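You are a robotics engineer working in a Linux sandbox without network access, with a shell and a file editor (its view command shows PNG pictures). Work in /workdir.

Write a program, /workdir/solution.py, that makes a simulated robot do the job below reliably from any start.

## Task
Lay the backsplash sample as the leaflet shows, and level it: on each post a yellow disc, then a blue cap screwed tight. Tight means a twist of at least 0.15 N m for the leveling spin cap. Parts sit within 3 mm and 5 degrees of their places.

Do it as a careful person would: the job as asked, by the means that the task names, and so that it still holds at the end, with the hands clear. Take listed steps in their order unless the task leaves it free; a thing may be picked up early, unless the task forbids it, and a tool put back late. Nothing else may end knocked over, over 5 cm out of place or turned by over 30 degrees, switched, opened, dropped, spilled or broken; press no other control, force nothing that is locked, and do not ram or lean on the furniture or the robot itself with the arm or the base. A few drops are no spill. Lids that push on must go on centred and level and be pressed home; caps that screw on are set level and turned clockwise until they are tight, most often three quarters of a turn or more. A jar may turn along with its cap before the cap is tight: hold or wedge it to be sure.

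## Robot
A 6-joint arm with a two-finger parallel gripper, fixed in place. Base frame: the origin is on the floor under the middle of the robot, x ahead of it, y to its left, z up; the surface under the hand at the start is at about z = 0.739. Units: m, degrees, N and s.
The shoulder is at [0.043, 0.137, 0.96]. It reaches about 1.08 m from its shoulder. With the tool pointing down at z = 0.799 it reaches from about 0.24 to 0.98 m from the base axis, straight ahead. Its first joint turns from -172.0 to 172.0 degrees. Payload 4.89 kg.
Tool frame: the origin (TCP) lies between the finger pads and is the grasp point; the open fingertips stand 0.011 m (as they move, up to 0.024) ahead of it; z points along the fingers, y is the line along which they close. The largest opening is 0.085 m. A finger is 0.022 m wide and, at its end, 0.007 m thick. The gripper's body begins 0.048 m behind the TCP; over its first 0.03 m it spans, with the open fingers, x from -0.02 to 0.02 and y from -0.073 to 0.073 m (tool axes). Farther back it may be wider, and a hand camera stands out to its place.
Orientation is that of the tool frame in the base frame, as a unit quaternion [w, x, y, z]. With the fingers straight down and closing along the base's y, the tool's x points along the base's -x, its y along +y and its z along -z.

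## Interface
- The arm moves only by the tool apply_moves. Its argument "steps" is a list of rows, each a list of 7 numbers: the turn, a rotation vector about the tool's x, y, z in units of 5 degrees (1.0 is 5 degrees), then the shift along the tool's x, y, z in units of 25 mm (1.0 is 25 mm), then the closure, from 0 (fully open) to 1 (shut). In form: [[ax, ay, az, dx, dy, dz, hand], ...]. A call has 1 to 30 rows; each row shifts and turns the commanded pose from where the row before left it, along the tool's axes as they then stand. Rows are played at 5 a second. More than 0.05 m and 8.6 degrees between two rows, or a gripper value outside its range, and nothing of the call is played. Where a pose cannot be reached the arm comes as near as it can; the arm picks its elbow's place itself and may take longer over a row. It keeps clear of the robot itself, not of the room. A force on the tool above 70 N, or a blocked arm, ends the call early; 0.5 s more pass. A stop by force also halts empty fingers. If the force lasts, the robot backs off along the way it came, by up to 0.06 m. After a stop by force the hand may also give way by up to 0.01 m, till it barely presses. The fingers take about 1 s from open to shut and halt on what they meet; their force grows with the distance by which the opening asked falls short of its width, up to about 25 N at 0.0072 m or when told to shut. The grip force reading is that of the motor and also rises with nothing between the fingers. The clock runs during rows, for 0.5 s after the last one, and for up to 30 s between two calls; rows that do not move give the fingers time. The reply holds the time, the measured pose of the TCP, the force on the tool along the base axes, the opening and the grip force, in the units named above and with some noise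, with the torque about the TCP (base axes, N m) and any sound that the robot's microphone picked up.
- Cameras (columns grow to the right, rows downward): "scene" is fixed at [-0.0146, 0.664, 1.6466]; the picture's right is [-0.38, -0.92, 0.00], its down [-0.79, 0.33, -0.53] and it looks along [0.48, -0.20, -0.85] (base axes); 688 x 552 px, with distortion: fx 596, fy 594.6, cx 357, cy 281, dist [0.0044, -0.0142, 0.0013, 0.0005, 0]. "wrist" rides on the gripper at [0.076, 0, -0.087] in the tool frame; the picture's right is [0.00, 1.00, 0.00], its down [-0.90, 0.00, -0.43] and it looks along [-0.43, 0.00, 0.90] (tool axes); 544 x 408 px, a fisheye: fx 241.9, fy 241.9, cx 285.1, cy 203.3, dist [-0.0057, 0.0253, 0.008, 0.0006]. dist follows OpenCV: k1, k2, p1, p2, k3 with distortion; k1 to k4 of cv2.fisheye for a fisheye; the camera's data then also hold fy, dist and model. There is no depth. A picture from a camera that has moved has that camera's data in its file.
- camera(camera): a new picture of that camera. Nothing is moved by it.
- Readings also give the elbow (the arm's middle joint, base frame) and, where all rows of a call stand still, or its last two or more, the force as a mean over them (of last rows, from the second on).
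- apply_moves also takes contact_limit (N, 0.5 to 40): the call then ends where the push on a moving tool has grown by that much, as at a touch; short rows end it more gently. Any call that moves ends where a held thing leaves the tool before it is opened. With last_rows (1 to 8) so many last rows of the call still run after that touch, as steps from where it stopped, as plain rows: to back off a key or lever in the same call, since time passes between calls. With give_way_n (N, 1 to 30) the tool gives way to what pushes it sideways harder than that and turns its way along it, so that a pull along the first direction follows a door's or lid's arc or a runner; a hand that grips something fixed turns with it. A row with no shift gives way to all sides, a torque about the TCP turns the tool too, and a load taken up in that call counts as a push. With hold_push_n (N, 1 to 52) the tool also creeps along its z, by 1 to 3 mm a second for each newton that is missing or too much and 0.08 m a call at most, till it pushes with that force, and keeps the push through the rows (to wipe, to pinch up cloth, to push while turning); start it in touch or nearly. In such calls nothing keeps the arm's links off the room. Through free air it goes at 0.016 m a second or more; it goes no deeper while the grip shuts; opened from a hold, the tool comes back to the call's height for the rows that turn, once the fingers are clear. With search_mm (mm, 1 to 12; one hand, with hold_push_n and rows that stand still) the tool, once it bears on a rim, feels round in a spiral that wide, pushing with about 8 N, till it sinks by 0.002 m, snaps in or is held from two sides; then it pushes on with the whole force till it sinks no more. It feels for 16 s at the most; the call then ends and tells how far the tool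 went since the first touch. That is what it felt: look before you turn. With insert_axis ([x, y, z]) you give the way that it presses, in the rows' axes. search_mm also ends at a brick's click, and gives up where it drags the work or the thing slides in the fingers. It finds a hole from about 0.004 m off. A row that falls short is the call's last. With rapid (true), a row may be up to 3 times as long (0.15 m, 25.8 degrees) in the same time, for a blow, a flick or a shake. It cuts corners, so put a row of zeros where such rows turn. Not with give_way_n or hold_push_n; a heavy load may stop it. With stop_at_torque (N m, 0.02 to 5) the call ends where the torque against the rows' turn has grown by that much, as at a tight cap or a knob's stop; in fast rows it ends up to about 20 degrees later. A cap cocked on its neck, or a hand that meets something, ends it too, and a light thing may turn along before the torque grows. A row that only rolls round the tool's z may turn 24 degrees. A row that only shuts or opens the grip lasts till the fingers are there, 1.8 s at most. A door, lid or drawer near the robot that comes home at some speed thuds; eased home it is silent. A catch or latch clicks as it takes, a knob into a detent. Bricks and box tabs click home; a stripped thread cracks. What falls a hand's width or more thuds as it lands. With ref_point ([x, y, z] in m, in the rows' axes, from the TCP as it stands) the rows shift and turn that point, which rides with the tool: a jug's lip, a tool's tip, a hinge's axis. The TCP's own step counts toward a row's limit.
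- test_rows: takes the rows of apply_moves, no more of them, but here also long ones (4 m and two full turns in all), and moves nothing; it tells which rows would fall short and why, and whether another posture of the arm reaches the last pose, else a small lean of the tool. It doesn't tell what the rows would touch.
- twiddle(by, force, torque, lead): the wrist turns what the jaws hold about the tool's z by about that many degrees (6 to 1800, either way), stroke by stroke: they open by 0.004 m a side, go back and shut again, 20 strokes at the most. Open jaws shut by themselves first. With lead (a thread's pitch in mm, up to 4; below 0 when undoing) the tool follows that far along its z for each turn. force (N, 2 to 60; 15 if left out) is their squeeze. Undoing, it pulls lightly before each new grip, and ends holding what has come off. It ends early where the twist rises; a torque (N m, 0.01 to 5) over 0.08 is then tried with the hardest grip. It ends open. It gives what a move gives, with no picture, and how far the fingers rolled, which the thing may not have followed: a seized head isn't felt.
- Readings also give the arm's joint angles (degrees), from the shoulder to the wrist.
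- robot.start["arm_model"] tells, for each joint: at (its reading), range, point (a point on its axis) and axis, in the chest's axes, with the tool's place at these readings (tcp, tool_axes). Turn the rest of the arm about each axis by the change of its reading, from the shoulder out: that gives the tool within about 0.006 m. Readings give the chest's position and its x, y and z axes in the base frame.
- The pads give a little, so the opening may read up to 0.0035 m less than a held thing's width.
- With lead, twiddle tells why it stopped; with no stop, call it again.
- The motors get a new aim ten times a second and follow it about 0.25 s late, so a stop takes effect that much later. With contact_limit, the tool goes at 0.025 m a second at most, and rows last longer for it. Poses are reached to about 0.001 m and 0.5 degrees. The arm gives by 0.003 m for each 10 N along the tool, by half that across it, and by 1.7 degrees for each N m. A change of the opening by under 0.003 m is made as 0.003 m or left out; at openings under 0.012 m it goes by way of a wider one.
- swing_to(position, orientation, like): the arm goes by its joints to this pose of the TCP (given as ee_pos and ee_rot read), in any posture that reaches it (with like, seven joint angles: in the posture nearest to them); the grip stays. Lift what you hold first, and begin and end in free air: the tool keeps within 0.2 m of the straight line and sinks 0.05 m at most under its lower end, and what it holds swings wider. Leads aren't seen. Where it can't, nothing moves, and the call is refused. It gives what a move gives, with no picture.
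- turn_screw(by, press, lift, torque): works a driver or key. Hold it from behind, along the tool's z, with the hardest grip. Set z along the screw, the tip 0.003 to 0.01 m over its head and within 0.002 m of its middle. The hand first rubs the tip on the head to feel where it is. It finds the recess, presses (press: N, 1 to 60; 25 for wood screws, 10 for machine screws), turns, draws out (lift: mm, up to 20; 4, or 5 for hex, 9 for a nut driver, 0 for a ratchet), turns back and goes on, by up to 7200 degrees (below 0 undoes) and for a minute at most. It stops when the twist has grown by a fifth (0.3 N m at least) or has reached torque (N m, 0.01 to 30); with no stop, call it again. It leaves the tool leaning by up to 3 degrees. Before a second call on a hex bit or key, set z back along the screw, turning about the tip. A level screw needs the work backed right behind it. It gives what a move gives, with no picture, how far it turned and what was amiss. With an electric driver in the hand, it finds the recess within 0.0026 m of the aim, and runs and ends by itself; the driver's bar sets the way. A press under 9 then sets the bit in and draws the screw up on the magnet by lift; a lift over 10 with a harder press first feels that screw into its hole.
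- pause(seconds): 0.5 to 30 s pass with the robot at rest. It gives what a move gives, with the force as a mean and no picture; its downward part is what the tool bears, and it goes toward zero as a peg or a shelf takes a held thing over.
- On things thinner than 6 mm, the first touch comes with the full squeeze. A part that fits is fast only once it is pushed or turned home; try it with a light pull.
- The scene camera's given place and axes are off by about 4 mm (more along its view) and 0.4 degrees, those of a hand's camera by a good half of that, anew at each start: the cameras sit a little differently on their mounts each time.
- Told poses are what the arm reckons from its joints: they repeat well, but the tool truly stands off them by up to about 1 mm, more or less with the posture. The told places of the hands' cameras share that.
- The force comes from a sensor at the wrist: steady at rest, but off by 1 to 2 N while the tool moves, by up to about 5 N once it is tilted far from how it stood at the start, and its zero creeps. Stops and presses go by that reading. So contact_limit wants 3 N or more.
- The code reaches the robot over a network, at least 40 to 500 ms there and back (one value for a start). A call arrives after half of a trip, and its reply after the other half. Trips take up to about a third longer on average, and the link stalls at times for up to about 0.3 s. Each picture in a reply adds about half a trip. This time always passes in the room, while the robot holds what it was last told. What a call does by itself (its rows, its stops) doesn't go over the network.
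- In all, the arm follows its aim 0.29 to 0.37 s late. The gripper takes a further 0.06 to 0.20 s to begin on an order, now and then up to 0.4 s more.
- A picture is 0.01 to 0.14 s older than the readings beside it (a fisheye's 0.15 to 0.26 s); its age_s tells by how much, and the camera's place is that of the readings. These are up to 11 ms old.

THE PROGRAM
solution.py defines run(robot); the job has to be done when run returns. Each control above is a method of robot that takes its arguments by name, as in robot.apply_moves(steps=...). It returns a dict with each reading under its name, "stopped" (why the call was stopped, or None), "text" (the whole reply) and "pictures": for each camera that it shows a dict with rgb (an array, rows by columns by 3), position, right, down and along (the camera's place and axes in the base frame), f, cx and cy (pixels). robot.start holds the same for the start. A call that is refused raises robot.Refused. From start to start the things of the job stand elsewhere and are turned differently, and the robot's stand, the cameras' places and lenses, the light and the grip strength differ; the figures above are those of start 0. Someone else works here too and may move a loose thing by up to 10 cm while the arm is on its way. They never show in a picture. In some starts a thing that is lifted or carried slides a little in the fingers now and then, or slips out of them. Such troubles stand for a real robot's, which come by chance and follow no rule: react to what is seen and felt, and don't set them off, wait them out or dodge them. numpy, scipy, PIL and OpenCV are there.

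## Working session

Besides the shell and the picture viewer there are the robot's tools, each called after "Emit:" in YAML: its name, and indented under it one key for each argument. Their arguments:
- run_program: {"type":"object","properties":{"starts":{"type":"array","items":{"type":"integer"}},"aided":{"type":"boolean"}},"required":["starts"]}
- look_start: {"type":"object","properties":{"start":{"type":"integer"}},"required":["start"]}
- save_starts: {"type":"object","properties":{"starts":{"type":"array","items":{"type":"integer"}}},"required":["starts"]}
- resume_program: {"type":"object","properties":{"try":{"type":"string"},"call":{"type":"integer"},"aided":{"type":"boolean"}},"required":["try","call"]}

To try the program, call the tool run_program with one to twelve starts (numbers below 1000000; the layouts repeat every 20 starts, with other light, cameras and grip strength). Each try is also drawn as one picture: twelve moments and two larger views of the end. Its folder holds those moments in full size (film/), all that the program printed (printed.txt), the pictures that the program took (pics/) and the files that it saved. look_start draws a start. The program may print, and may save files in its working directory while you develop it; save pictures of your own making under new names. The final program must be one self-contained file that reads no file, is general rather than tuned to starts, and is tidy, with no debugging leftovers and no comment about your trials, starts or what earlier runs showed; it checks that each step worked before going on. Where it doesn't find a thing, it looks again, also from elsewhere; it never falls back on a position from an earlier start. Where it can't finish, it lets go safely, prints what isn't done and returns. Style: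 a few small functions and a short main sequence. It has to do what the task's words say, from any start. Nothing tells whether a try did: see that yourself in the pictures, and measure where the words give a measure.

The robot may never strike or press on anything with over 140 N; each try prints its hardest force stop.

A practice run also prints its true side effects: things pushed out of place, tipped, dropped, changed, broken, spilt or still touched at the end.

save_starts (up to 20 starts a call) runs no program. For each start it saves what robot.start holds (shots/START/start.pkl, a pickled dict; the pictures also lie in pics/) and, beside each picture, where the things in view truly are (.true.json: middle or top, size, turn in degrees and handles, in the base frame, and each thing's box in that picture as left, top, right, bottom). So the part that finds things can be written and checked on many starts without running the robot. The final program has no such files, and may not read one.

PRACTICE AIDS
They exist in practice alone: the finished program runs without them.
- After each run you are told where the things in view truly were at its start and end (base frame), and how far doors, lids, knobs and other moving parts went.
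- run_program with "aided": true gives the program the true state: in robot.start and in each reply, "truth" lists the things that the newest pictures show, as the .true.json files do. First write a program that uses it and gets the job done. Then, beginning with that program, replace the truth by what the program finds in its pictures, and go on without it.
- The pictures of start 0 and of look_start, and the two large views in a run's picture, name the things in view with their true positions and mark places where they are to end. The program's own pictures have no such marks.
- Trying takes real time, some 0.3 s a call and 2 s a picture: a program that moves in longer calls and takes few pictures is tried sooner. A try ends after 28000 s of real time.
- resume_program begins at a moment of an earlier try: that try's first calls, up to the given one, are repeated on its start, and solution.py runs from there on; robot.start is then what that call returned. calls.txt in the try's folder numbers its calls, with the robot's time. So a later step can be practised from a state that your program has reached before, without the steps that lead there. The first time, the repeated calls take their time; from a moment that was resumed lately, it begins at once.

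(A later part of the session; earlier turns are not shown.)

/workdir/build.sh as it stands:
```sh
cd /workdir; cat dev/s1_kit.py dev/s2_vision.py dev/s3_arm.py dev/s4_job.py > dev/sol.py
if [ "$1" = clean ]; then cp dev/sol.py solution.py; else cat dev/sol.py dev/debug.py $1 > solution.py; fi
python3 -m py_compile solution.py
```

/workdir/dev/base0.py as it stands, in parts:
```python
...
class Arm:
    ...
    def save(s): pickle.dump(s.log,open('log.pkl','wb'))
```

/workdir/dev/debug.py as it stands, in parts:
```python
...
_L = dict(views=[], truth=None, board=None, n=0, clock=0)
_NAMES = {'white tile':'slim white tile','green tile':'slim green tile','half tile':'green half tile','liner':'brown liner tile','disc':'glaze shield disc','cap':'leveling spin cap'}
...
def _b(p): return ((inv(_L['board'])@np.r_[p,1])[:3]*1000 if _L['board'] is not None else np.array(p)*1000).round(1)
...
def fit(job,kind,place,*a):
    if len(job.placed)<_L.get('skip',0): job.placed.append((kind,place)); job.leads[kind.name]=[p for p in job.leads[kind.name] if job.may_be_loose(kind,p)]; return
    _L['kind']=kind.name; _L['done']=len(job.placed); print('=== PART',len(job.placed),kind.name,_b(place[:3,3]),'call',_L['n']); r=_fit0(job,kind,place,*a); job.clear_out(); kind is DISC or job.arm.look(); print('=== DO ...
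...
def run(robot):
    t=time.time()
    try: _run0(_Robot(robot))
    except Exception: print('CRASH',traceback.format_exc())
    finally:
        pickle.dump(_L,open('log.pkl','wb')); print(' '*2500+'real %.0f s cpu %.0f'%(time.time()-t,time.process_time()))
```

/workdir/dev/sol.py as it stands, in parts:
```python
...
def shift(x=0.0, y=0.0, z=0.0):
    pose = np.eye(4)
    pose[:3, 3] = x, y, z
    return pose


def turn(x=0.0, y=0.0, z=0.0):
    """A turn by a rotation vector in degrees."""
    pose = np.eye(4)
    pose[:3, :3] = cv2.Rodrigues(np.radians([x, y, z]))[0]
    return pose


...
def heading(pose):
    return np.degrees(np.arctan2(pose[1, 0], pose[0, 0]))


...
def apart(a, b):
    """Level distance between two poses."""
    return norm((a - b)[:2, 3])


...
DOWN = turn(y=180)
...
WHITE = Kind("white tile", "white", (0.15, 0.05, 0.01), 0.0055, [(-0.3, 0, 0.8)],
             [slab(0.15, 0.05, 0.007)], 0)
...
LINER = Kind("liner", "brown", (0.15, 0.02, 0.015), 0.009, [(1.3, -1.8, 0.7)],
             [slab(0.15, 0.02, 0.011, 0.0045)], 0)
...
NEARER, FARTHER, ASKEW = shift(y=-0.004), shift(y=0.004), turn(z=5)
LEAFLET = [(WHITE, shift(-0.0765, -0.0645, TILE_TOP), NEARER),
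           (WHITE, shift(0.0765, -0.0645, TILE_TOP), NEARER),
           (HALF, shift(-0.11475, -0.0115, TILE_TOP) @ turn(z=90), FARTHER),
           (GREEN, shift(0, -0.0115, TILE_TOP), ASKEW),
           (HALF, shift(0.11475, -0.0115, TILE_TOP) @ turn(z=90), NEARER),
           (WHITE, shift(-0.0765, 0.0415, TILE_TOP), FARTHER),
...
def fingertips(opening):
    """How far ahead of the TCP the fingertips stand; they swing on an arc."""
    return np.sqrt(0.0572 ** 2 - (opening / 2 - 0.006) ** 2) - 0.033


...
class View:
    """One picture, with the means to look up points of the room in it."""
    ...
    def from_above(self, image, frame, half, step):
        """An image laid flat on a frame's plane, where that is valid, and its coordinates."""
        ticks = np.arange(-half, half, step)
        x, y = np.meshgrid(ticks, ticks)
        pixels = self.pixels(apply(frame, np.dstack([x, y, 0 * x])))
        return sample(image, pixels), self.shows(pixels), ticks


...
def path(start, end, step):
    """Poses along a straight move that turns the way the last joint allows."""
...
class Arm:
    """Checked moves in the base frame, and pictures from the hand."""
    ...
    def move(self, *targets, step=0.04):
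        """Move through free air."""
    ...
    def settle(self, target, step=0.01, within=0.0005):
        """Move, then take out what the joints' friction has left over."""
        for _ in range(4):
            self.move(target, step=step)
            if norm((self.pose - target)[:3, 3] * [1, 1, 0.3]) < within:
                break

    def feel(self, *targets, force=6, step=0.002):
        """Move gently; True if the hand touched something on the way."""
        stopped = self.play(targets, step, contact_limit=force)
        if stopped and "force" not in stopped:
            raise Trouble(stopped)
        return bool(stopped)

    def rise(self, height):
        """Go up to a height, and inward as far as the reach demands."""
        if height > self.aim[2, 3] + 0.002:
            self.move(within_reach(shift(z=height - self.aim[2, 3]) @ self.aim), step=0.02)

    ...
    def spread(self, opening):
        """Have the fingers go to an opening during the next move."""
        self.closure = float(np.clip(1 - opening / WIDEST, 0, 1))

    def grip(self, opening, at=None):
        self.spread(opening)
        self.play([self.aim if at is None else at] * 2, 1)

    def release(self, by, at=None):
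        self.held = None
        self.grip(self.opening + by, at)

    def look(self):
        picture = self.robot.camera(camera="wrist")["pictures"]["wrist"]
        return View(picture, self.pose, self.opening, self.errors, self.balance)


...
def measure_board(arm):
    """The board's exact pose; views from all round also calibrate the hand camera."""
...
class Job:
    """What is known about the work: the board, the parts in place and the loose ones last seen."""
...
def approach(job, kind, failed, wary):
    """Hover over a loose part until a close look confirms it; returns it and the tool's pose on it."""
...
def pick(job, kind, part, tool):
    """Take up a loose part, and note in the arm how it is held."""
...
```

```bash
cd /workdir && grep -E "STATE|Trying" runs/017_start24/printed.txt; grep -E "STATE|Trying" runs/017_start27/printed.txt; awk '/STATE/{c++} c==7' runs/017_start24/printed.txt | cut -c1-200
```

```text
STATE None -> 0 [  60.3 -231.1  -16.5]
STATE (0, 'B', 35, 1) -> 0 [  65.2 -230.1  -16.5]
STATE (0, 'B', 35, 1) -> 90 [  50.3 -230.4  -14.5]
STATE (90, 'B', 45, 1) -> 180 [  46.7 -229.9  -16.5]
STATE (180, 'B', 35, -1) -> 180 [  43.2 -229.4  -16.5]
STATE (180, 'B', 40, -1) -> 180 [  36.1 -229.8  -16.5]
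STATE (180, 'B', 40, -1) -> 180 [  36.1 -229.8  -16.5]
STATE (180, 'B', 40, -1) -> 180 [  36.1 -229.8  -16.5]
STATE (180, 'B', 40, -1) -> 180 [  36.1 -229.8  -16.5]
STATE (180, 'B', 35, -1) -> 180 [  36.1 -229.8  -16.5]
STATE (180, 'B', 35, -1) -> 180 [  31.1 -229.4  -16.5]
STATE (180, 'B', 35, -1) -> 180 [  31.1 -229.4  -16.5]
STATE (180, 'B', 35, -1) -> 180 [  26.9 -229.7  -16.5]
STATE (180, 'A', 40, -1) -> 180 [  29.7 -229.5  -16.5]
STATE (180, 'A', 40, -1) -> 180 [  33.9 -229.3  -16.5]
STATE (180, 'A', 40, -1) -> 180 [  38.2 -229.   -16.5]
STATE (180, 'A', 40, -1) -> 180 [  41.  -228.8  -16.5]
STATE (180, 'A', 35, -1) -> 180 [  44.6 -229.3  -16.5]
STATE (180, 'A', 35, -1) -> 180 [  47.4 -229.1  -16.5]
STATE (180, 'A', 35, -1) -> 180 [  51.  -229.6  -16.5]
STATE (180, 'A', 35, -1) -> 180 [  55.2 -229.3  -16.5]
STATE (180, 'A', 40, -1) -> 180 [  55.2 -229.3  -16.5]
STATE None -> 0 [  61.8 -229.7  -16.1]
STATE (0, 'B', 35, 1) -> 0 [  66.9 -228.1  -16.1]
STATE (0, 'B', 35, 1) -> 90 [  52.  -228.6  -14.1]
STATE (90, 'B', 45, 1) -> 180 [  48.4 -228.9  -16.1]
STATE (180, 'B', 35, -1) -> 180 [  44.1 -228.5  -16.1]
STATE (180, 'B', 40, -1) -> 180 [  37.7 -228.5  -16.1]
STATE (180, 'B', 40, -1) -> 180 [  37.7 -228.5  -16.1]
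Trying again stopped in row 2: the held thing left the tool; the commanded pose is now the measured one
STATE (180, 'B', 40, -1) -> 180 [  37.7 -228.5  -16.1]
STATE (180, 'B', 40, -1) -> 180 [  31.  -231.3  -16.1]
STATE (180, 'B', 35, -1) -> 180 [  31.  -231.3  -16.1]
STATE (180, 'B', 35, -1) -> 180 [  28.2 -231.   -16.1]
STATE (180, 'B', 35, -1) -> 180 [  24.6 -231.4  -16.1]
STATE (180, 'B', 35, -1) -> 180 [  21.  -231.7  -16.1]
STATE (180, 'A', 40, -1) -> 180 [  21.  -231.7  -16.1]
STATE (180, 'A', 40, -1) -> 180 [  23.9 -232.   -16.1]
STATE (180, 'A', 40, -1) -> 180 [  27.4 -231.7  -16.1]
STATE (180, 'A', 40, -1) -> 180 [  27.4 -231.7  -16.1]
STATE (180, 'A', 35, -1) -> 180 [  28.9 -231.8  -16.1]
STATE (180, 'A', 35, -1) -> 180 [  32.4 -231.5  -16.1]
STATE (180, 'A', 35, -1) -> 180 [  32.4 -231.5  -16.1]
STATE (180, 'A', 35, -1) -> 180 [  36.7 -232.   -16.1]
STATE (180, 'A', 40, -1) -> 180 [  39.5 -232.3  -16.1]
STATE (180, 'B', 40, -1) -> 180 [  36.1 -229.8  -16.5]
  #108 207s _exp/move [  36.2 -229.4   39.2] F [0.3, -0.4, 0.3] Tz 0.0 op 0.0323 0.1  
  #109 208s _exp/settle/move [  35.5 -230.2    9. ] F [0.2, 0.2, 0.2] Tz 0.0 op 0.0323 0.1  
  #110 210s _exp/settle/move [  35.6 -230.2    9. ] F [0.1, 0.2, 0.2] Tz -0.01 op 0.0323 0.0  
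  #111 211s _exp/settle/move [  36.3 -229.6    9. ] F [-0.2, 0.3, 0.4] Tz -0.01 op 0.0323 0.3  
  #112 213s _exp/grip [  36.3 -229.6    9.2] F [-0.1, 0.3, 2.3] Tz 0.03 op 0.02 28.1  
  #113 214s _exp/move [  36.3 -229.1   21.6] F [0.1, -0.2, -0.8] Tz -0.03 op 0.02 28.0  
  #114 216s _exp/move [  51.7 -230.7   21.1] F [-0.8, -0.3, -0.8] Tz -0.04 op 0.02 28.2  
  #115 219s _exp/feel [  51.4 -230.3    7.8] F [-0.4, -0.2, 1.5] Tz -0.02 op 0.02 28.0 STOP stopped in row 9: the force on the tool changed by as much as was asked 
  #116 220s _exp/release/grip [  52.7 -230.2    6.7] F [-0.6, -0.2, 0.6] Tz -0.02 op 0.0232 0.1  
  #117 225s _exp/move [  87.2 -230.7   10.5] F [-0.8, 0.3, 0.6] Tz -0.01 op 0.0232 0.1  
  #118 227s _exp/rise/move [  87.  -230.9   59.9] F [-0.5, 0.2, 0.3] Tz 0.01 op 0.0504 0.0  
  view 19 _exp/_T
```

```bash
cd /workdir && python3 -c "
from PIL import Image
import glob
ims=[Image.open(glob.glob('shots/%d/pics/*scene.png'%s)[0]).resize((516,414)) for s in (0,1,3,5,7,9,13,14,17)]
W=Image.new('RGB',(516*3,414*3))
for i,m in enumerate(ims): W.paste(m,(i%3*516,i//3*414))
W.save('tmp/a.png')"; grep -h "^BOARD\|^fit_board" runs/01[3-7]*/printed.txt | grep -B1 BOARD | grep fit_board | cut -c1-90
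```

```text
fit_board q=0.94 [581.91 306.42 756.17] [  0.     0.   -50.23] [ 0.73 -0.17  0.14 -0.07 -0
fit_board q=0.97 [494.17 490.51 769.47] [  0.    0.  -39.8] [ 2.18 -0.33 -1.3  -0.1   0.07
fit_board q=0.97 [400.32 455.13 759.29] [  0.     0.   -38.54] [ 0.   -0.66 -0.01 -0.09 -0
fit_board q=0.97 [603.49 428.43 766.49] [  0.     0.   -48.64] [-2.05  1.49 -3.54  0.02 -0
fit_board q=0.97 [391.06 457.49 758.72] [  0.     0.   -40.13] [ 0.09  0.17  3.16  0.09 -0
fit_board q=0.97 [531.97 494.14 763.68] [  0.     0.   -38.75] [ 0.71  0.41  1.75 -0.09 -0
fit_board q=0.96 [394.5  450.55 765.94] [  0.     0.   -40.11] [-2.14  0.15 -1.07 -0.09  0
fit_board q=0.98 [ 581.37 -129.79  767.86] [ -0.    -0.   -96.71] [ 0.86 -1.21 -2.73 -0.24
fit_board q=0.96 [603.61 429.   772.43] [  0.     0.   -48.54] [-2.29  1.17  2.06  0.06 -0
fit_board q=0.95 [543.18 333.12 755.26] [  0.    0.  -50.6] [-4.34 -1.07 -2.09  0.03  0.02
fit_board q=0.98 [450.13 429.8  771.66] [  0.     0.   -44.67] [ 2.1  -0.06 -3.6  -0.06 -0
fit_board q=0.97 [537.25 492.06 754.51] [  0.     0.   -48.93] [ 0.92  1.21 -4.34 -0.34 -0
fit_board q=0.97 [512.42 395.91 757.59] [  0.     0.   -42.57] [-0.28 -1.26 -1.7   0.07 -0
fit_board q=0.97 [450.81 406.51 759.14] [  0.     0.   -49.58] [ 2.36 -2.15  1.14  0.01 -0
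fit_board q=0.95 [471.73 437.62 766.23] [  0.     0.   -44.51] [ 2.17  2.9  -1.33  0.25  0
fit_board q=0.98 [356.89 486.83 758.58] [  0.     0.   -38.57] [ 1.75  0.16 -2.27 -0.06 -0
fit_board q=0.94 [450.85 406.49 758.89] [  0.     0.   -49.63] [ 2.15 -2.48  1.19  0.08 -0
fit_board q=0.95 [471.72 437.51 766.13] [  0.     0.   -44.55] [ 2.23  2.98 -1.36  0.12  0
fit_board q=0.92 [356.94 486.82 758.83] [  0.    0.  -38.6] [ 2.18  0.65 -2.41 -0.04 -0.04
fit_board q=0.98 [603.59 429.02 772.47] [  0.     0.   -48.62] [-1.89  1.46  2.12 -0.09 -0
fit_board q=0.97 [531.07 494.57 761.12] [  0.     0.   -38.88] [ 2.41  0.55 -1.88 -0.27 -0
```

View /workdir/tmp/a.png

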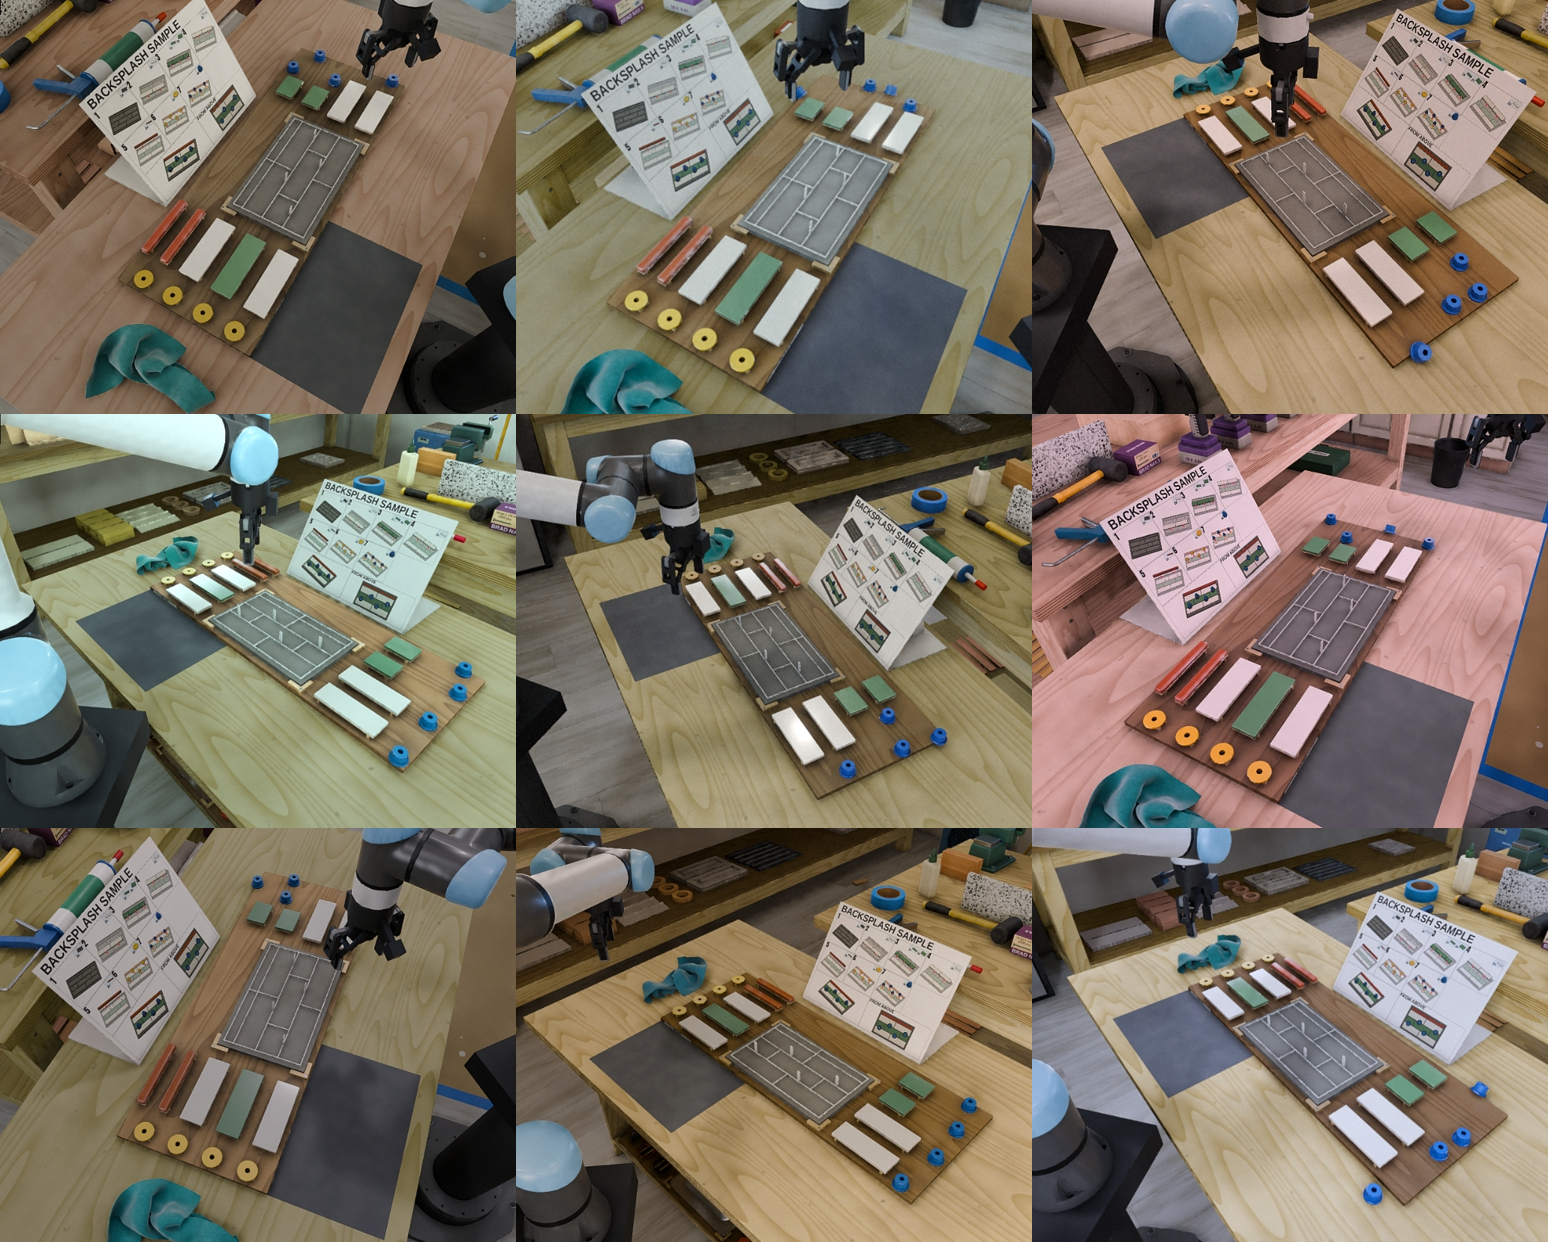

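```bash
cd /workdir && cat > dev/exp3.py <<'EOF'

# practice only: how to roll a liner over
def _T(job,near):
    job.arm.look(); T=[t for t in _L['truth'] if t['name']==_NAMES['liner']]
    return min(T,key=lambda t:norm(t['centre']-near[:3,3]))
def _exp(robot):
    arm=Arm(robot); job=Job(arm,measure_board(arm)); spot=job.board@shift(.12,-.23)
    job.leads['liner'].sort(key=lambda p:apart(p,spot)); _L['kind']='liner'
    for a in range(3):
        with suppress(Trouble):
            part,tool=approach(job,LINER,[],False); pick(job,LINER,part,tool)
            tool=spot@shift(z=.1)@turn(z=90)@DOWN; arm.move(tool,shift(z=-.07)@tool); arm.feel(shift(z=-.1)@tool); arm.release(.02); break
    prev=None; k=int(job.board[0,3]*1e6)%9
    PL=[(56,0),(45,.008),(45,.016),(45,.024),(30,.015),(30,.025),(59,0),(45,.034),(52,.012)]
    for n in range(24):
      try:
        arm.spread(.05); arm.rise(job.board[2,3]+.06); arm.move(spot@shift(z=.08)@turn(z=90)@DOWN); t=_T(job,arm.pose); st=round(t['tilt']/90)
        print('STATE',prev,'->',t['tilt'],_b(t['centre']),round((t['yaw']-heading(job.board))%180))
        w,h=(.015,.02) if st==1 else (.02,.015)
        way=1
        if st==1: roll,up=52,0
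        else: roll,up=PL[k%len(PL)]; k+=1
        bite=.009
        yaw=heading(job.board)+90; yaw+=(t['yaw']-yaw+90)%180-90
        tool=shift(*t['centre'])@turn(z=yaw)@shift(z=h/2)@DOWN@shift(z=bite-fingertips(w))
        arm.spread(w+.012); arm.move(shift(z=.03)@tool); arm.settle(tool,within=.001); arm.grip(0)
        prev=(t['tilt'],roll,up,arm.opening)
        arm.move(shift(z=.04)@tool); tool=spot@shift(z=.03)@turn(z=90)@DOWN@turn(x=way*roll); arm.move(tool); arm.feel(shift(z=-.06)@tool,force=5)
        if up:
            arm.move(shift(z=up)@arm.pose); arm.release(.02,arm.pose)
        else:
            arm.release(0.006, arm.pose @ shift(y=-0.003 * way))
            arm.move(shift(*-0.04 * tool[:2, 2], 0.002) @ arm.aim, step=0.003)
      except Trouble as e: print('Trying again',e)
_run0=_exp
EOF
sh build.sh dev/exp3.py
```

```text
(no output)
```

Emit:
run_program:
  starts: [24,27,4]
  aided: true

```text
start 24: the program ran to its end; ended at 494 s after 270 calls; force stops 0; side effects: none; picture: runs/018_start24/film.png
truly, at the start (base frame, m): slim white tile middle [0.357, 0.585, 0.773], turned -49.0 degrees; slim white tile middle [0.727, 0.165, 0.773], turned -49.0 degrees; green half tile middle [0.827, 0.293, 0.773], turned -49.0 degrees; slim green tile middle [0.417, 0.638, 0.773], turned -49.0 degrees; green half tile middle [0.887, 0.346, 0.773], turned -49.0 degrees; slim white tile middle [0.477, 0.691, 0.773], turned -49.0 degrees; slim white tile middle [0.787, 0.217, 0.773], turned -49.0 degrees; brown liner tile middle [0.526, 0.734, 0.776], turned -49.0 degrees; brown liner tile middle [0.564, 0.767, 0.776], turned -49.0 degrees; glaze shield disc middle [0.286, 0.689, 0.77], turned -49.0 degrees; glaze shield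 disc middle [0.342, 0.738, 0.77], turned -49.0 degrees; glaze shield disc middle [0.398, 0.788, 0.77], turned -49.0 degrees; glaze shield disc middle [0.455, 0.837, 0.77], turned -49.0 degrees; leveling spin cap middle [0.736, 0.027, 0.759], turned -14.0 degrees; leveling spin cap middle [0.902, 0.237, 0.771], turned 28.0 degrees; leveling spin cap middle [0.972, 0.288, 0.771], turned -102.0 degrees
truly, at the end (base frame, m): slim white tile middle [0.357, 0.585, 0.773], turned -49.0 degrees; slim white tile middle [0.727, 0.165, 0.773], turned -49.0 degrees; green half tile middle [0.827, 0.293, 0.773], turned -49.0 degrees; slim green tile middle [0.417, 0.638, 0.773], turned -49.0 degrees; green half tile middle [0.887, 0.346, 0.773], turned -49.0 degrees; slim white tile middle [0.477, 0.691, 0.773], turned -49.0 degrees; slim white tile middle [0.787, 0.217, 0.773], turned -49.0 degrees; brown liner tile middle [0.521, 0.175, 0.756], turned 43.0 degrees; brown liner tile middle [0.564, 0.767, 0.776], turned -49.0 degrees; glaze shield disc middle [0.342, 0.738, 0.77], turned -49.0 degrees; glaze shield disc middle [0.398, 0.788, 0.77], turned -49.0 degrees; glaze shield disc middle [0.455, 0.837, 0.77], turned -49.0 degrees; leveling spin cap middle [0.736, 0.027, 0.759], turned -14.0 degrees; leveling spin cap middle [0.902, 0.237, 0.771], turned 28.0 degrees; leveling spin cap middle [0.972, 0.288, 0.771], turned -102.0 degrees; leveling spin cap middle [1.054, 0.245, 0.767], turned -117.0 degrees
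                                                                                                                                                                                                                                                                                                                                                                                                                                                                                                                                                                                                                                                                                                                                                                                                                                                                                                                                                                                                                                                                                                                                                                                                                                                                                                                                                                                                                                                                                                                                                                                                                                                                                                                                                                                                                                                                                                                                                                                                                                                                                                                                                                                                                                                                                                                                                                                                                                                                                                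                                                                                  real 548 s cpu 14

start 27: the program ran to its end; ended at 512 s after 299 calls; force stops 0; side effects: none; picture: runs/018_start27/film.png
truly, at the start (base frame, m): slim white tile middle [0.263, 0.606, 0.762], turned -39.0 degrees; slim white tile middle [0.699, 0.255, 0.762], turned -39.0 degrees; green half tile middle [0.776, 0.398, 0.762], turned -39.0 degrees; slim green tile middle [0.313, 0.668, 0.762], turned -39.0 degrees; green half tile middle [0.826, 0.461, 0.762], turned -39.0 degrees; slim white tile middle [0.363, 0.731, 0.762], turned -39.0 degrees; slim white tile middle [0.749, 0.317, 0.762], turned -39.0 degrees; brown liner tile middle [0.404, 0.781, 0.765], turned -39.0 degrees; brown liner tile middle [0.435, 0.82, 0.765], turned -39.0 degrees; glaze shield disc middle [0.175, 0.696, 0.759], turned -39.0 degrees; glaze shield disc middle [0.222, 0.755, 0.759], turned -39.0 degrees; glaze shield disc middle [0.269, 0.813, 0.759], turned -39.0 degrees; glaze shield disc middle [0.316, 0.871, 0.759], turned -39.0 degrees; leveling spin cap middle [0.829, 0.217, 0.76], turned 69.0 degrees; leveling spin cap middle [0.868, 0.391, 0.76], turned -11.0 degrees; leveling spin cap middle [0.921, 0.315, 0.76], turned -66.0 degrees
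truly, at the end (base frame, m): slim white tile middle [0.263, 0.606, 0.762], turned -39.0 degrees; slim white tile middle [0.699, 0.255, 0.762], turned -39.0 degrees; green half tile middle [0.776, 0.398, 0.762], turned -39.0 degrees; slim green tile middle [0.313, 0.668, 0.762], turned -39.0 degrees; green half tile middle [0.826, 0.461, 0.762], turned -39.0 degrees; slim white tile middle [0.363, 0.731, 0.762], turned -39.0 degrees; slim white tile middle [0.749, 0.317, 0.762], turned -39.0 degrees; brown liner tile middle [0.492, 0.23, 0.745], turned 52.0 degrees; brown liner tile middle [0.435, 0.82, 0.765], turned -39.0 degrees; glaze shield disc middle [0.175, 0.696, 0.759], turned -39.0 degrees; glaze shield disc middle [0.222, 0.755, 0.759], turned -39.0 degrees; glaze shield disc middle [0.269, 0.813, 0.759], turned -39.0 degrees; glaze shield disc middle [0.316, 0.871, 0.759], turned -39.0 degrees; leveling spin cap middle [0.829, 0.217, 0.76], turned 69.0 degrees; leveling spin cap middle [0.868, 0.391, 0.76], turned -11.0 degrees; leveling spin cap middle [0.921, 0.315, 0.76], turned -66.0 degrees
                                                                                                                                                                                                                                                                                                                                                                                                                                                                                                                                                                                                                                                                                                                                                                                                                                                                                                                                                                                                                                                                                                                                                                                                                                                                                                                     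                                                                                                                                                                                                                                                                                                                                                                                                                                                                                                                                                                                                                                                                                                                                                                                                                                                                                                                                                                                                                                                                                                                                                                                                                                                             real 572 s cpu 16

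start 4: the program ran to its end; ended at 389 s after 206 calls; force stops 0; side effects: none; picture: runs/018_start4/film.png
truly, at the start (base frame, m): slim white tile middle [0.357, 0.585, 0.767], turned -49.0 degrees; slim white tile middle [0.727, 0.165, 0.767], turned -49.0 degrees; green half tile middle [0.827, 0.293, 0.767], turned -49.0 degrees; slim green tile middle [0.417, 0.638, 0.767], turned -49.0 degrees; green half tile middle [0.887, 0.346, 0.767], turned -49.0 degrees; slim white tile middle [0.477, 0.691, 0.767], turned -49.0 degrees; slim white tile middle [0.787, 0.217, 0.767], turned -49.0 degrees; brown liner tile middle [0.526, 0.734, 0.77], turned -49.0 degrees; brown liner tile middle [0.564, 0.767, 0.77], turned -49.0 degrees; glaze shield disc middle [0.286, 0.689, 0.764], turned -49.0 degrees; glaze shield disc middle [0.342, 0.738, 0.764], turned -49.0 degrees; glaze shield disc middle [0.398, 0.788, 0.764], turned -49.0 degrees; glaze shield disc middle [0.455, 0.837, 0.764], turned -49.0 degrees; leveling spin cap middle [0.736, 0.027, 0.753], turned -14.0 degrees; leveling spin cap middle [0.902, 0.237, 0.765], turned 28.0 degrees; leveling spin cap middle [0.972, 0.288, 0.765], turned -102.0 degrees
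truly, at the end (base frame, m): slim white tile middle [0.357, 0.585, 0.767], turned -49.0 degrees; slim white tile middle [0.727, 0.165, 0.767], turned -49.0 degrees; green half tile middle [0.827, 0.293, 0.767], turned -49.0 degrees; slim green tile middle [0.417, 0.638, 0.767], turned -49.0 degrees; green half tile middle [0.887, 0.346, 0.767], turned -49.0 degrees; slim white tile middle [0.477, 0.691, 0.767], turned -49.0 degrees; slim white tile middle [0.787, 0.217, 0.767], turned -49.0 degrees; brown liner tile middle [0.523, 0.172, 0.75], turned 41.0 degrees; brown liner tile middle [0.564, 0.767, 0.77], turned -49.0 degrees; glaze shield disc middle [0.286, 0.689, 0.764], turned -49.0 degrees; glaze shield disc middle [0.342, 0.738, 0.764], turned -49.0 degrees; glaze shield disc middle [0.398, 0.788, 0.764], turned -49.0 degrees; glaze shield disc middle [0.455, 0.837, 0.764], turned -49.0 degrees; leveling spin cap middle [0.736, 0.027, 0.753], turned -14.0 degrees; leveling spin cap middle [0.902, 0.237, 0.765], turned 28.0 degrees; leveling spin cap middle [0.972, 0.288, 0.765], turned -102.0 degrees
                                                                                                                                                                                                                                                                                                                                                                                                                                                                                                                                                                                                                                                                                                                                                                                                                                                                                                                                                                                                                                                                                                                                                                                                                                                                                                                 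                                                                                                                                                                                                                                                                                                                                                                                                                                                                                                                                                                                                                                                                                                                                                                                                                                                                                                                                                                                                                                                                                                                                                                                                                                                                 real 428 s cpu 15
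```

```bash
cd /workdir && for s in 24 27 4; do echo == $s; grep -E "STATE|Trying" runs/018_start$s/printed.txt | cut -c1-110; done; awk '/STATE/{c++} c==3' runs/018_start24/printed.txt | cut -c1-150
```

```text
== 24
STATE None -> 0 [ 119.8 -231.6  -16.4] 90
STATE (0, 59, 0, 0.02) -> 0 [ 148.7 -229.   -16.4] 89
STATE (0, 45, 0.034, 0.02) -> 0 [ 133.9 -230.7  -16.4] 89
STATE (0, 52, 0.012, 0.02) -> 0 [ 145.2 -230.   -16.4] 90
STATE (0, 56, 0, 0.02) -> 0 [ 145.2 -230.   -16.4] 91
STATE (0, 45, 0.008, 0.02) -> 0 [ 138.1 -230.4  -16.4] 90
STATE (0, 45, 0.016, 0.02) -> 0 [ 138.1 -230.4  -16.4] 90
STATE (0, 45, 0.024, 0.02) -> 0 [ 133.8 -229.3  -16.4] 89
STATE (0, 30, 0.015, 0.02) -> 0 [ 128.9 -230.3  -16.4] 89
STATE (0, 30, 0.025, 0.02) -> 90 [ 110.5 -230.   -14.4] 90
STATE (90, 52, 0, 0.0147) -> 180 [ 132.5 -230.8  -16.4] 91
STATE (180, 59, 0, 0.02) -> 180 [ 145.2 -230.   -16.4] 90
STATE (180, 45, 0.034, 0.02) -> 180 [ 136.  -229.8  -16.4] 91
STATE (180, 52, 0.012, 0.02) -> 180 [ 138.8 -229.7  -16.4] 90
STATE (180, 56, 0, 0.02) -> 180 [ 138.8 -229.7  -16.4] 90
Trying again the arm fell short of its aim
Trying again the arm fell short of its aim
STATE (180, 56, 0, 0.02) -> 180 [ 138.8 -229.7  -16.4] 90
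Trying again the arm fell short of its aim
Trying again the arm fell short of its aim
STATE (180, 56, 0, 0.02) -> 180 [ 148.  -229.8  -16.4] 88
STATE (180, 45, 0.024, 0.02) -> 180 [ 139.6 -230.3  -16.4] 91
STATE (180, 30, 0.015, 0.02) -> 90 [ 116.1 -229.7  -14.4] 90
STATE (90, 52, 0, 0.0147) -> 0 [ 133.2 -230.   -16.4] 90
STATE (0, 30, 0.025, 0.02) -> 0 [ 125.3 -228.4  -16.4] 94
STATE (0, 59, 0, 0.02) -> 0 [ 145.9 -229.2  -16.4] 92
== 27
STATE None -> 0 [ 120.  -230.2  -16.2] 90
STATE (0, 56, 0, 0.02) -> 0 [ 145.6 -230.1  -16.2] 90
STATE (0, 45, 0.008, 0.02) -> 0 [ 140.  -229.5  -16.2] 90
STATE (0, 45, 0.016, 0.02) -> 0 [ 137.8 -229.9  -16.2] 90
STATE (0, 45, 0.024, 0.02) -> 0 [ 135.7 -230.4  -16.2] 90
STATE (0, 30, 0.015, 0.02) -> 0 [ 132.2 -229.3  -16.2] 91
STATE (0, 30, 0.025, 0.02) -> 0 [ 128.6 -229.7  -16.2] 91
STATE (0, 59, 0, 0.02) -> 0 [ 145.6 -230.1  -16.2] 90
STATE (0, 45, 0.034, 0.02) -> 0 [ 128.6 -229.7  -16.2] 90
STATE (0, 52, 0.012, 0.02) -> 0 [ 139.2 -230.1  -16.2] 89
STATE (0, 56, 0, 0.02) -> 0 [ 146.4 -229.4  -16.2] 90
STATE (0, 45, 0.008, 0.02) -> 0 [ 136.4 -229.8  -16.2] 89
STATE (0, 45, 0.016, 0.02) -> 0 [ 134.4 -228.9  -16.2] 90
STATE (0, 45, 0.024, 0.02) -> 0 [ 138.5 -230.7  -16.2] 89
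STATE (0, 30, 0.015, 0.02) -> 0 [ 131.4 -230.   -16.2] 89
STATE (0, 30, 0.025, 0.02) -> 0 [ 128.6 -229.7  -16.2] 90
STATE (0, 59, 0, 0.02) -> 0 [ 146.4 -229.4  -16.2] 89
STATE (0, 45, 0.034, 0.02) -> 0 [ 135.7 -230.4  -16.2] 92
STATE (0, 52, 0.012, 0.02) -> 0 [ 142.8 -229.8  -16.2] 92
STATE (0, 56, 0, 0.02) -> 0 [ 146.4 -229.4  -16.2] 90
STATE (0, 45, 0.008, 0.02) -> 0 [ 136.4 -229.8  -16.2] 90
STATE (0, 45, 0.016, 0.02) -> 0 [ 135.7 -230.4  -16.2] 90
STATE (0, 45, 0.024, 0.02) -> 0 [ 139.2 -230.1  -16.2] 92
STATE (0, 30, 0.015, 0.02) -> 0 [ 130.8 -229.2  -16.2] 92
Trying again stopped in row 3: the held thing left the tool; the commanded pose is now the measured one
== 4
STATE None -> 0 [ 118.9 -230.4  -16.4] 90
STATE (0, 45, 0.016, 0.0199) -> 0 [ 137.9 -228.5  -16.4] 91
STATE (0, 45, 0.024, 0.0199) -> 0 [ 133.8 -230.2  -16.4] 90
STATE (0, 30, 0.015, 0.0199) -> 0 [ 129.5 -229.   -16.4] 90
STATE (0, 30, 0.025, 0.0199) -> 90 [ 108.2 -229.   -14.4] 90
STATE (90, 52, 0, 0.0149) -> 180 [ 131.6 -229.6  -16.4] 90
STATE (180, 59, 0, 0.0199) -> 180 [ 131.6 -229.6  -16.4] 90
Trying again the arm fell short of its aim
Trying again the arm fell short of its aim
STATE (180, 59, 0, 0.0199) -> 180 [ 131.6 -229.6  -16.4] 90
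Trying again the arm fell short of its aim
Trying again the arm fell short of its aim
STATE (180, 59, 0, 0.0199) -> 180 [ 131.6 -229.6  -16.4] 90
Trying again the arm fell short of its aim
Trying again the arm fell short of its aim
STATE (180, 59, 0, 0.0199) -> 180 [ 131.6 -229.6  -16.4] 90
Trying again the arm fell short of its aim
Trying again the arm fell short of its aim
STATE (180, 59, 0, 0.0199) -> 180 [ 147.9 -229.3  -16.4] 91
STATE (180, 45, 0.016, 0.0199) -> 180 [ 137.4 -230.6  -16.4] 90
STATE (180, 45, 0.024, 0.0199) -> 180 [ 132.4 -230.3  -16.4] 92
STATE (180, 30, 0.015, 0.0199) -> 180 [ 132.4 -230.3  -16.4] 92
Trying again the arm fell short of its aim
Trying again the arm fell short of its aim
STATE (180, 30, 0.015, 0.0199) -> 180 [ 132.4 -230.3  -16.4] 92
Trying again the arm fell short of its aim
Trying again the arm fell short of its aim
STATE (180, 30, 0.015, 0.0199) -> 180 [ 119.6 -229.7  -16.4] 88
STATE (180, 45, 0.034, 0.0199) -> 90 [ 153.  -231.1  -14.4] 89
STATE (90, 52, 0, 0.0149) -> 180 [ 131.5 -228.2  -16.4] 91
STATE (0, 45, 0.034, 0.02) -> 0 [ 133.9 -230.7  -16.4] 89
  #64 120s _exp/move [ 134.5 -231.1   36.2] F [-0.1, 0.2, 0.3] Tz 0.03 op 0.0323 0.1  
  #65 122s _exp/settle/move [ 133.6 -230.6    6.2] F [0.3, -0.2, 0.5] Tz -0.01 op 0.0323 0.1  
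  #66 124s _exp/grip [ 133.7 -230.5    6.3] F [0.6, 0.2, 0.6] Tz 0.0 op 0.02 27.0  
  #67 125s _exp/move [ 133.5 -230.6   46.3] F [-0.1, -0.2, -0.9] Tz -0.01 op 0.02 27.7  
  #68 128s _exp/move [ 120.  -229.9   30.1] F [0.7, 0.6, -0.9] Tz -0.21 op 0.02 27.6  
  #69 132s _exp/feel [ 120.5 -230.1    3.6] F [0.4, 0.5, 1.0] Tz -0.17 op 0.02 28.2 STOP stopped in row 17: the force on the tool changed by as much a
  #70 133s _exp/move [ 120.5 -229.9   15.8] F [0.7, 0.8, -1.4] Tz -0.22 op 0.02 27.7  
  #71 135s _exp/release/grip [ 120.4 -229.8   15.9] F [0.9, 0.6, -0.2] Tz -0.2 op 0.0403 0.1  
  #72 136s _exp/rise/move [ 120.4 -229.6   59.8] F [0.9, 0.7, -0.7] Tz -0.24 op 0.0504 0.1  
  #73 139s _exp/move [ 119.2 -229.5   80.3] F [0.2, -0.1, 0.4] Tz -0.02 op 0.0504 0.0  
  view 15 _exp/_T
```

```bash
cd /workdir && grep -B7 -m2 "fell short" runs/018_start4/printed.txt | cut -c1-150; python3 - <<'EOF'
import pickle,sys,glob,json
sys.path.insert(0,'dev')
from sol import *
from PIL import Image
ims=[]
for r in ('018_start4','018_start27','014_start3'):
    L=pickle.load(open('runs/%s/log.pkl'%r,'rb')); fs=sorted(glob.glob('runs/%s/pics/*wrist.png'%r))
    i=1; v=L['views'][i]; 
    off=len(fs)-len(L['views'])
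    p=dict(v['picture'],rgb=np.array(Image.open(fs[i+off]).convert('RGB')))
    V=View(p,v['tool'],v['opening'],L['errors'])
    im=np.dstack([V.from_above(V.rgb[...,c],L['board']@shift(0,-.1,-.012),.06,.00025)[0] for c in range(3)])[::-1]
    ims.append(im)
Image.fromarray(np.uint8(np.hstack(ims))).save('tmp/a.png')
EOF
```

```text
  #104 210s _exp/move [  87.3 -230.6    8. ] F [1.1, -0.4, 0.2] Tz -0.14 op 0.0259 0.1  
  #105 212s _exp/rise/move [  87.7 -230.2   59.8] F [0.4, 0.1, -0.4] Tz -0.12 op 0.0499 0.0  
  #106 214s _exp/move [ 120.7 -230.1   80.6] F [-0.4, 0.0, 0.1] Tz -0.01 op 0.0499 0.1  
  view 18 _exp/_T
STATE (180, 59, 0, 0.0199) -> 180 [ 131.6 -229.6  -16.4] 90
  #108 217s _exp/move [ 131.2 -230.    36.2] F [0.0, -0.4, 0.5] Tz 0.0 op 0.0319 0.1  
  #109 218s _exp/settle/move [ 134.3 -229.9   12.6] F [-0.5, -4.6, 17.7] Tz -0.01 op 0.0336 3.2  
Trying again the arm fell short of its aim
  #110 220s _exp/rise/move [ 132.9 -230.1   53.6] F [0.4, -0.4, -0.2] Tz -0.02 op 0.0497 0.1  
Trying again the arm fell short of its aim
```

View /workdir/tmp/a.png

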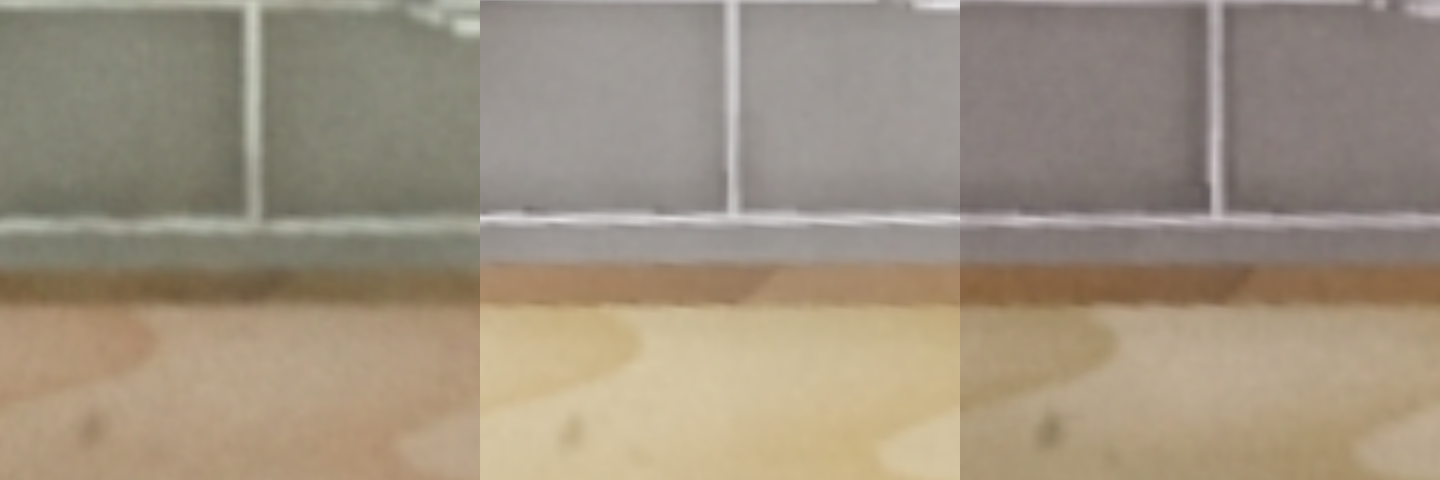

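```bash
cd /workdir && cat > dev/exp3.py <<'EOF'

# practice only: how to roll a liner over
def _T(job,near):
    job.arm.look(); T=[t for t in _L['truth'] if t['name']==_NAMES['liner']]
    return min(T,key=lambda t:norm(t['centre']-near[:3,3]))
def _exp(robot):
    arm=Arm(robot); job=Job(arm,measure_board(arm)); spot=job.board@shift(.26,-.23)
    job.leads['liner'].sort(key=lambda p:apart(p,spot)); _L['kind']='liner'
    with suppress(Trouble): fit(job,WHITE,job.board@LEAFLET[1][1],NEARER)
    for a in range(3):
        with suppress(Trouble):
            part,tool=approach(job,LINER,[],False); pick(job,LINER,part,tool)
            tool=spot@shift(z=.1)@DOWN; arm.move(tool,shift(z=-.07)@tool); arm.feel(shift(z=-.1)@tool); arm.release(.02); break
    prev=None; k=int(job.board[0,3]*1e6)%9
    PL=[('E',2,0),('S',20,3),('E',3.5,0),('S',25,4),('E',5,0),('S',15,3),('E',7,0),('T',15,.03),('E',3.5,20)]
    for n in range(26):
      try:
        arm.spread(.05); arm.rise(job.board[2,3]+.06); arm.move(spot@shift(0,.04,.1)@DOWN); t=_T(job,arm.pose); st=round(t['tilt']/90)
        print('STATE',prev,'->',t['tilt'],_b(t['centre']),round((t['yaw']-heading(job.board))%180))
        w,h=(.015,.02) if st==1 else (.02,.015)
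        if st==1: m,p,q=('E',2.5,0) if n%2 else ('B',45,0)
        else: m,p,q=PL[k%len(PL)]; k+=1
        yaw=heading(job.board); yaw+=(t['yaw']-yaw+90)%180-90
        top=shift(*t['centre'])@turn(z=yaw)@shift(z=h/2)@DOWN
        tool=top@shift(z=.009-fingertips(w))
        if m=='S': tool=top@turn(x=-p)@shift(z=q/1000+w/2*np.sin(np.radians(p))-fingertips(w))
        arm.spread(w+.012); arm.move(tool@shift(z=-.03)); arm.settle(tool,within=.001); arm.grip(0)
        prev=(t['tilt'],m,p,q,arm.opening)
        arm.move(shift(z=.04)@tool)
        if m=='E':
            tool=job.board@shift(.26,-.1157-p/1000,-.012)@DOWN@turn(x=-q)@shift(z=-h+.009-fingertips(w))
            arm.move(shift(z=.03)@tool); arm.settle(shift(z=.001)@tool); arm.release(.04)
        elif m=='T':
            arm.move(spot@shift(z=.006+q)@DOWN@turn(x=p)); arm.release(.02)
        else:
            tool=spot@shift(z=.03)@turn(z=90)@DOWN@turn(x=45); arm.move(tool); arm.feel(shift(z=-.06)@tool,force=4); prev+=(arm.opening,)
            arm.release(0.006, arm.pose @ shift(y=-0.003))
            arm.move(shift(*-0.04 * tool[:2, 2], 0.002) @ arm.aim, step=0.003)
      except Trouble as e: print('Trying again',e)
_run0=_exp
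EOF
sed -i "s/print(' '\*2500+'real/print('\\\\n'+' '*2000+'real/" dev/debug.py; sh build.sh dev/exp3.py
```

```text
(no output)
```

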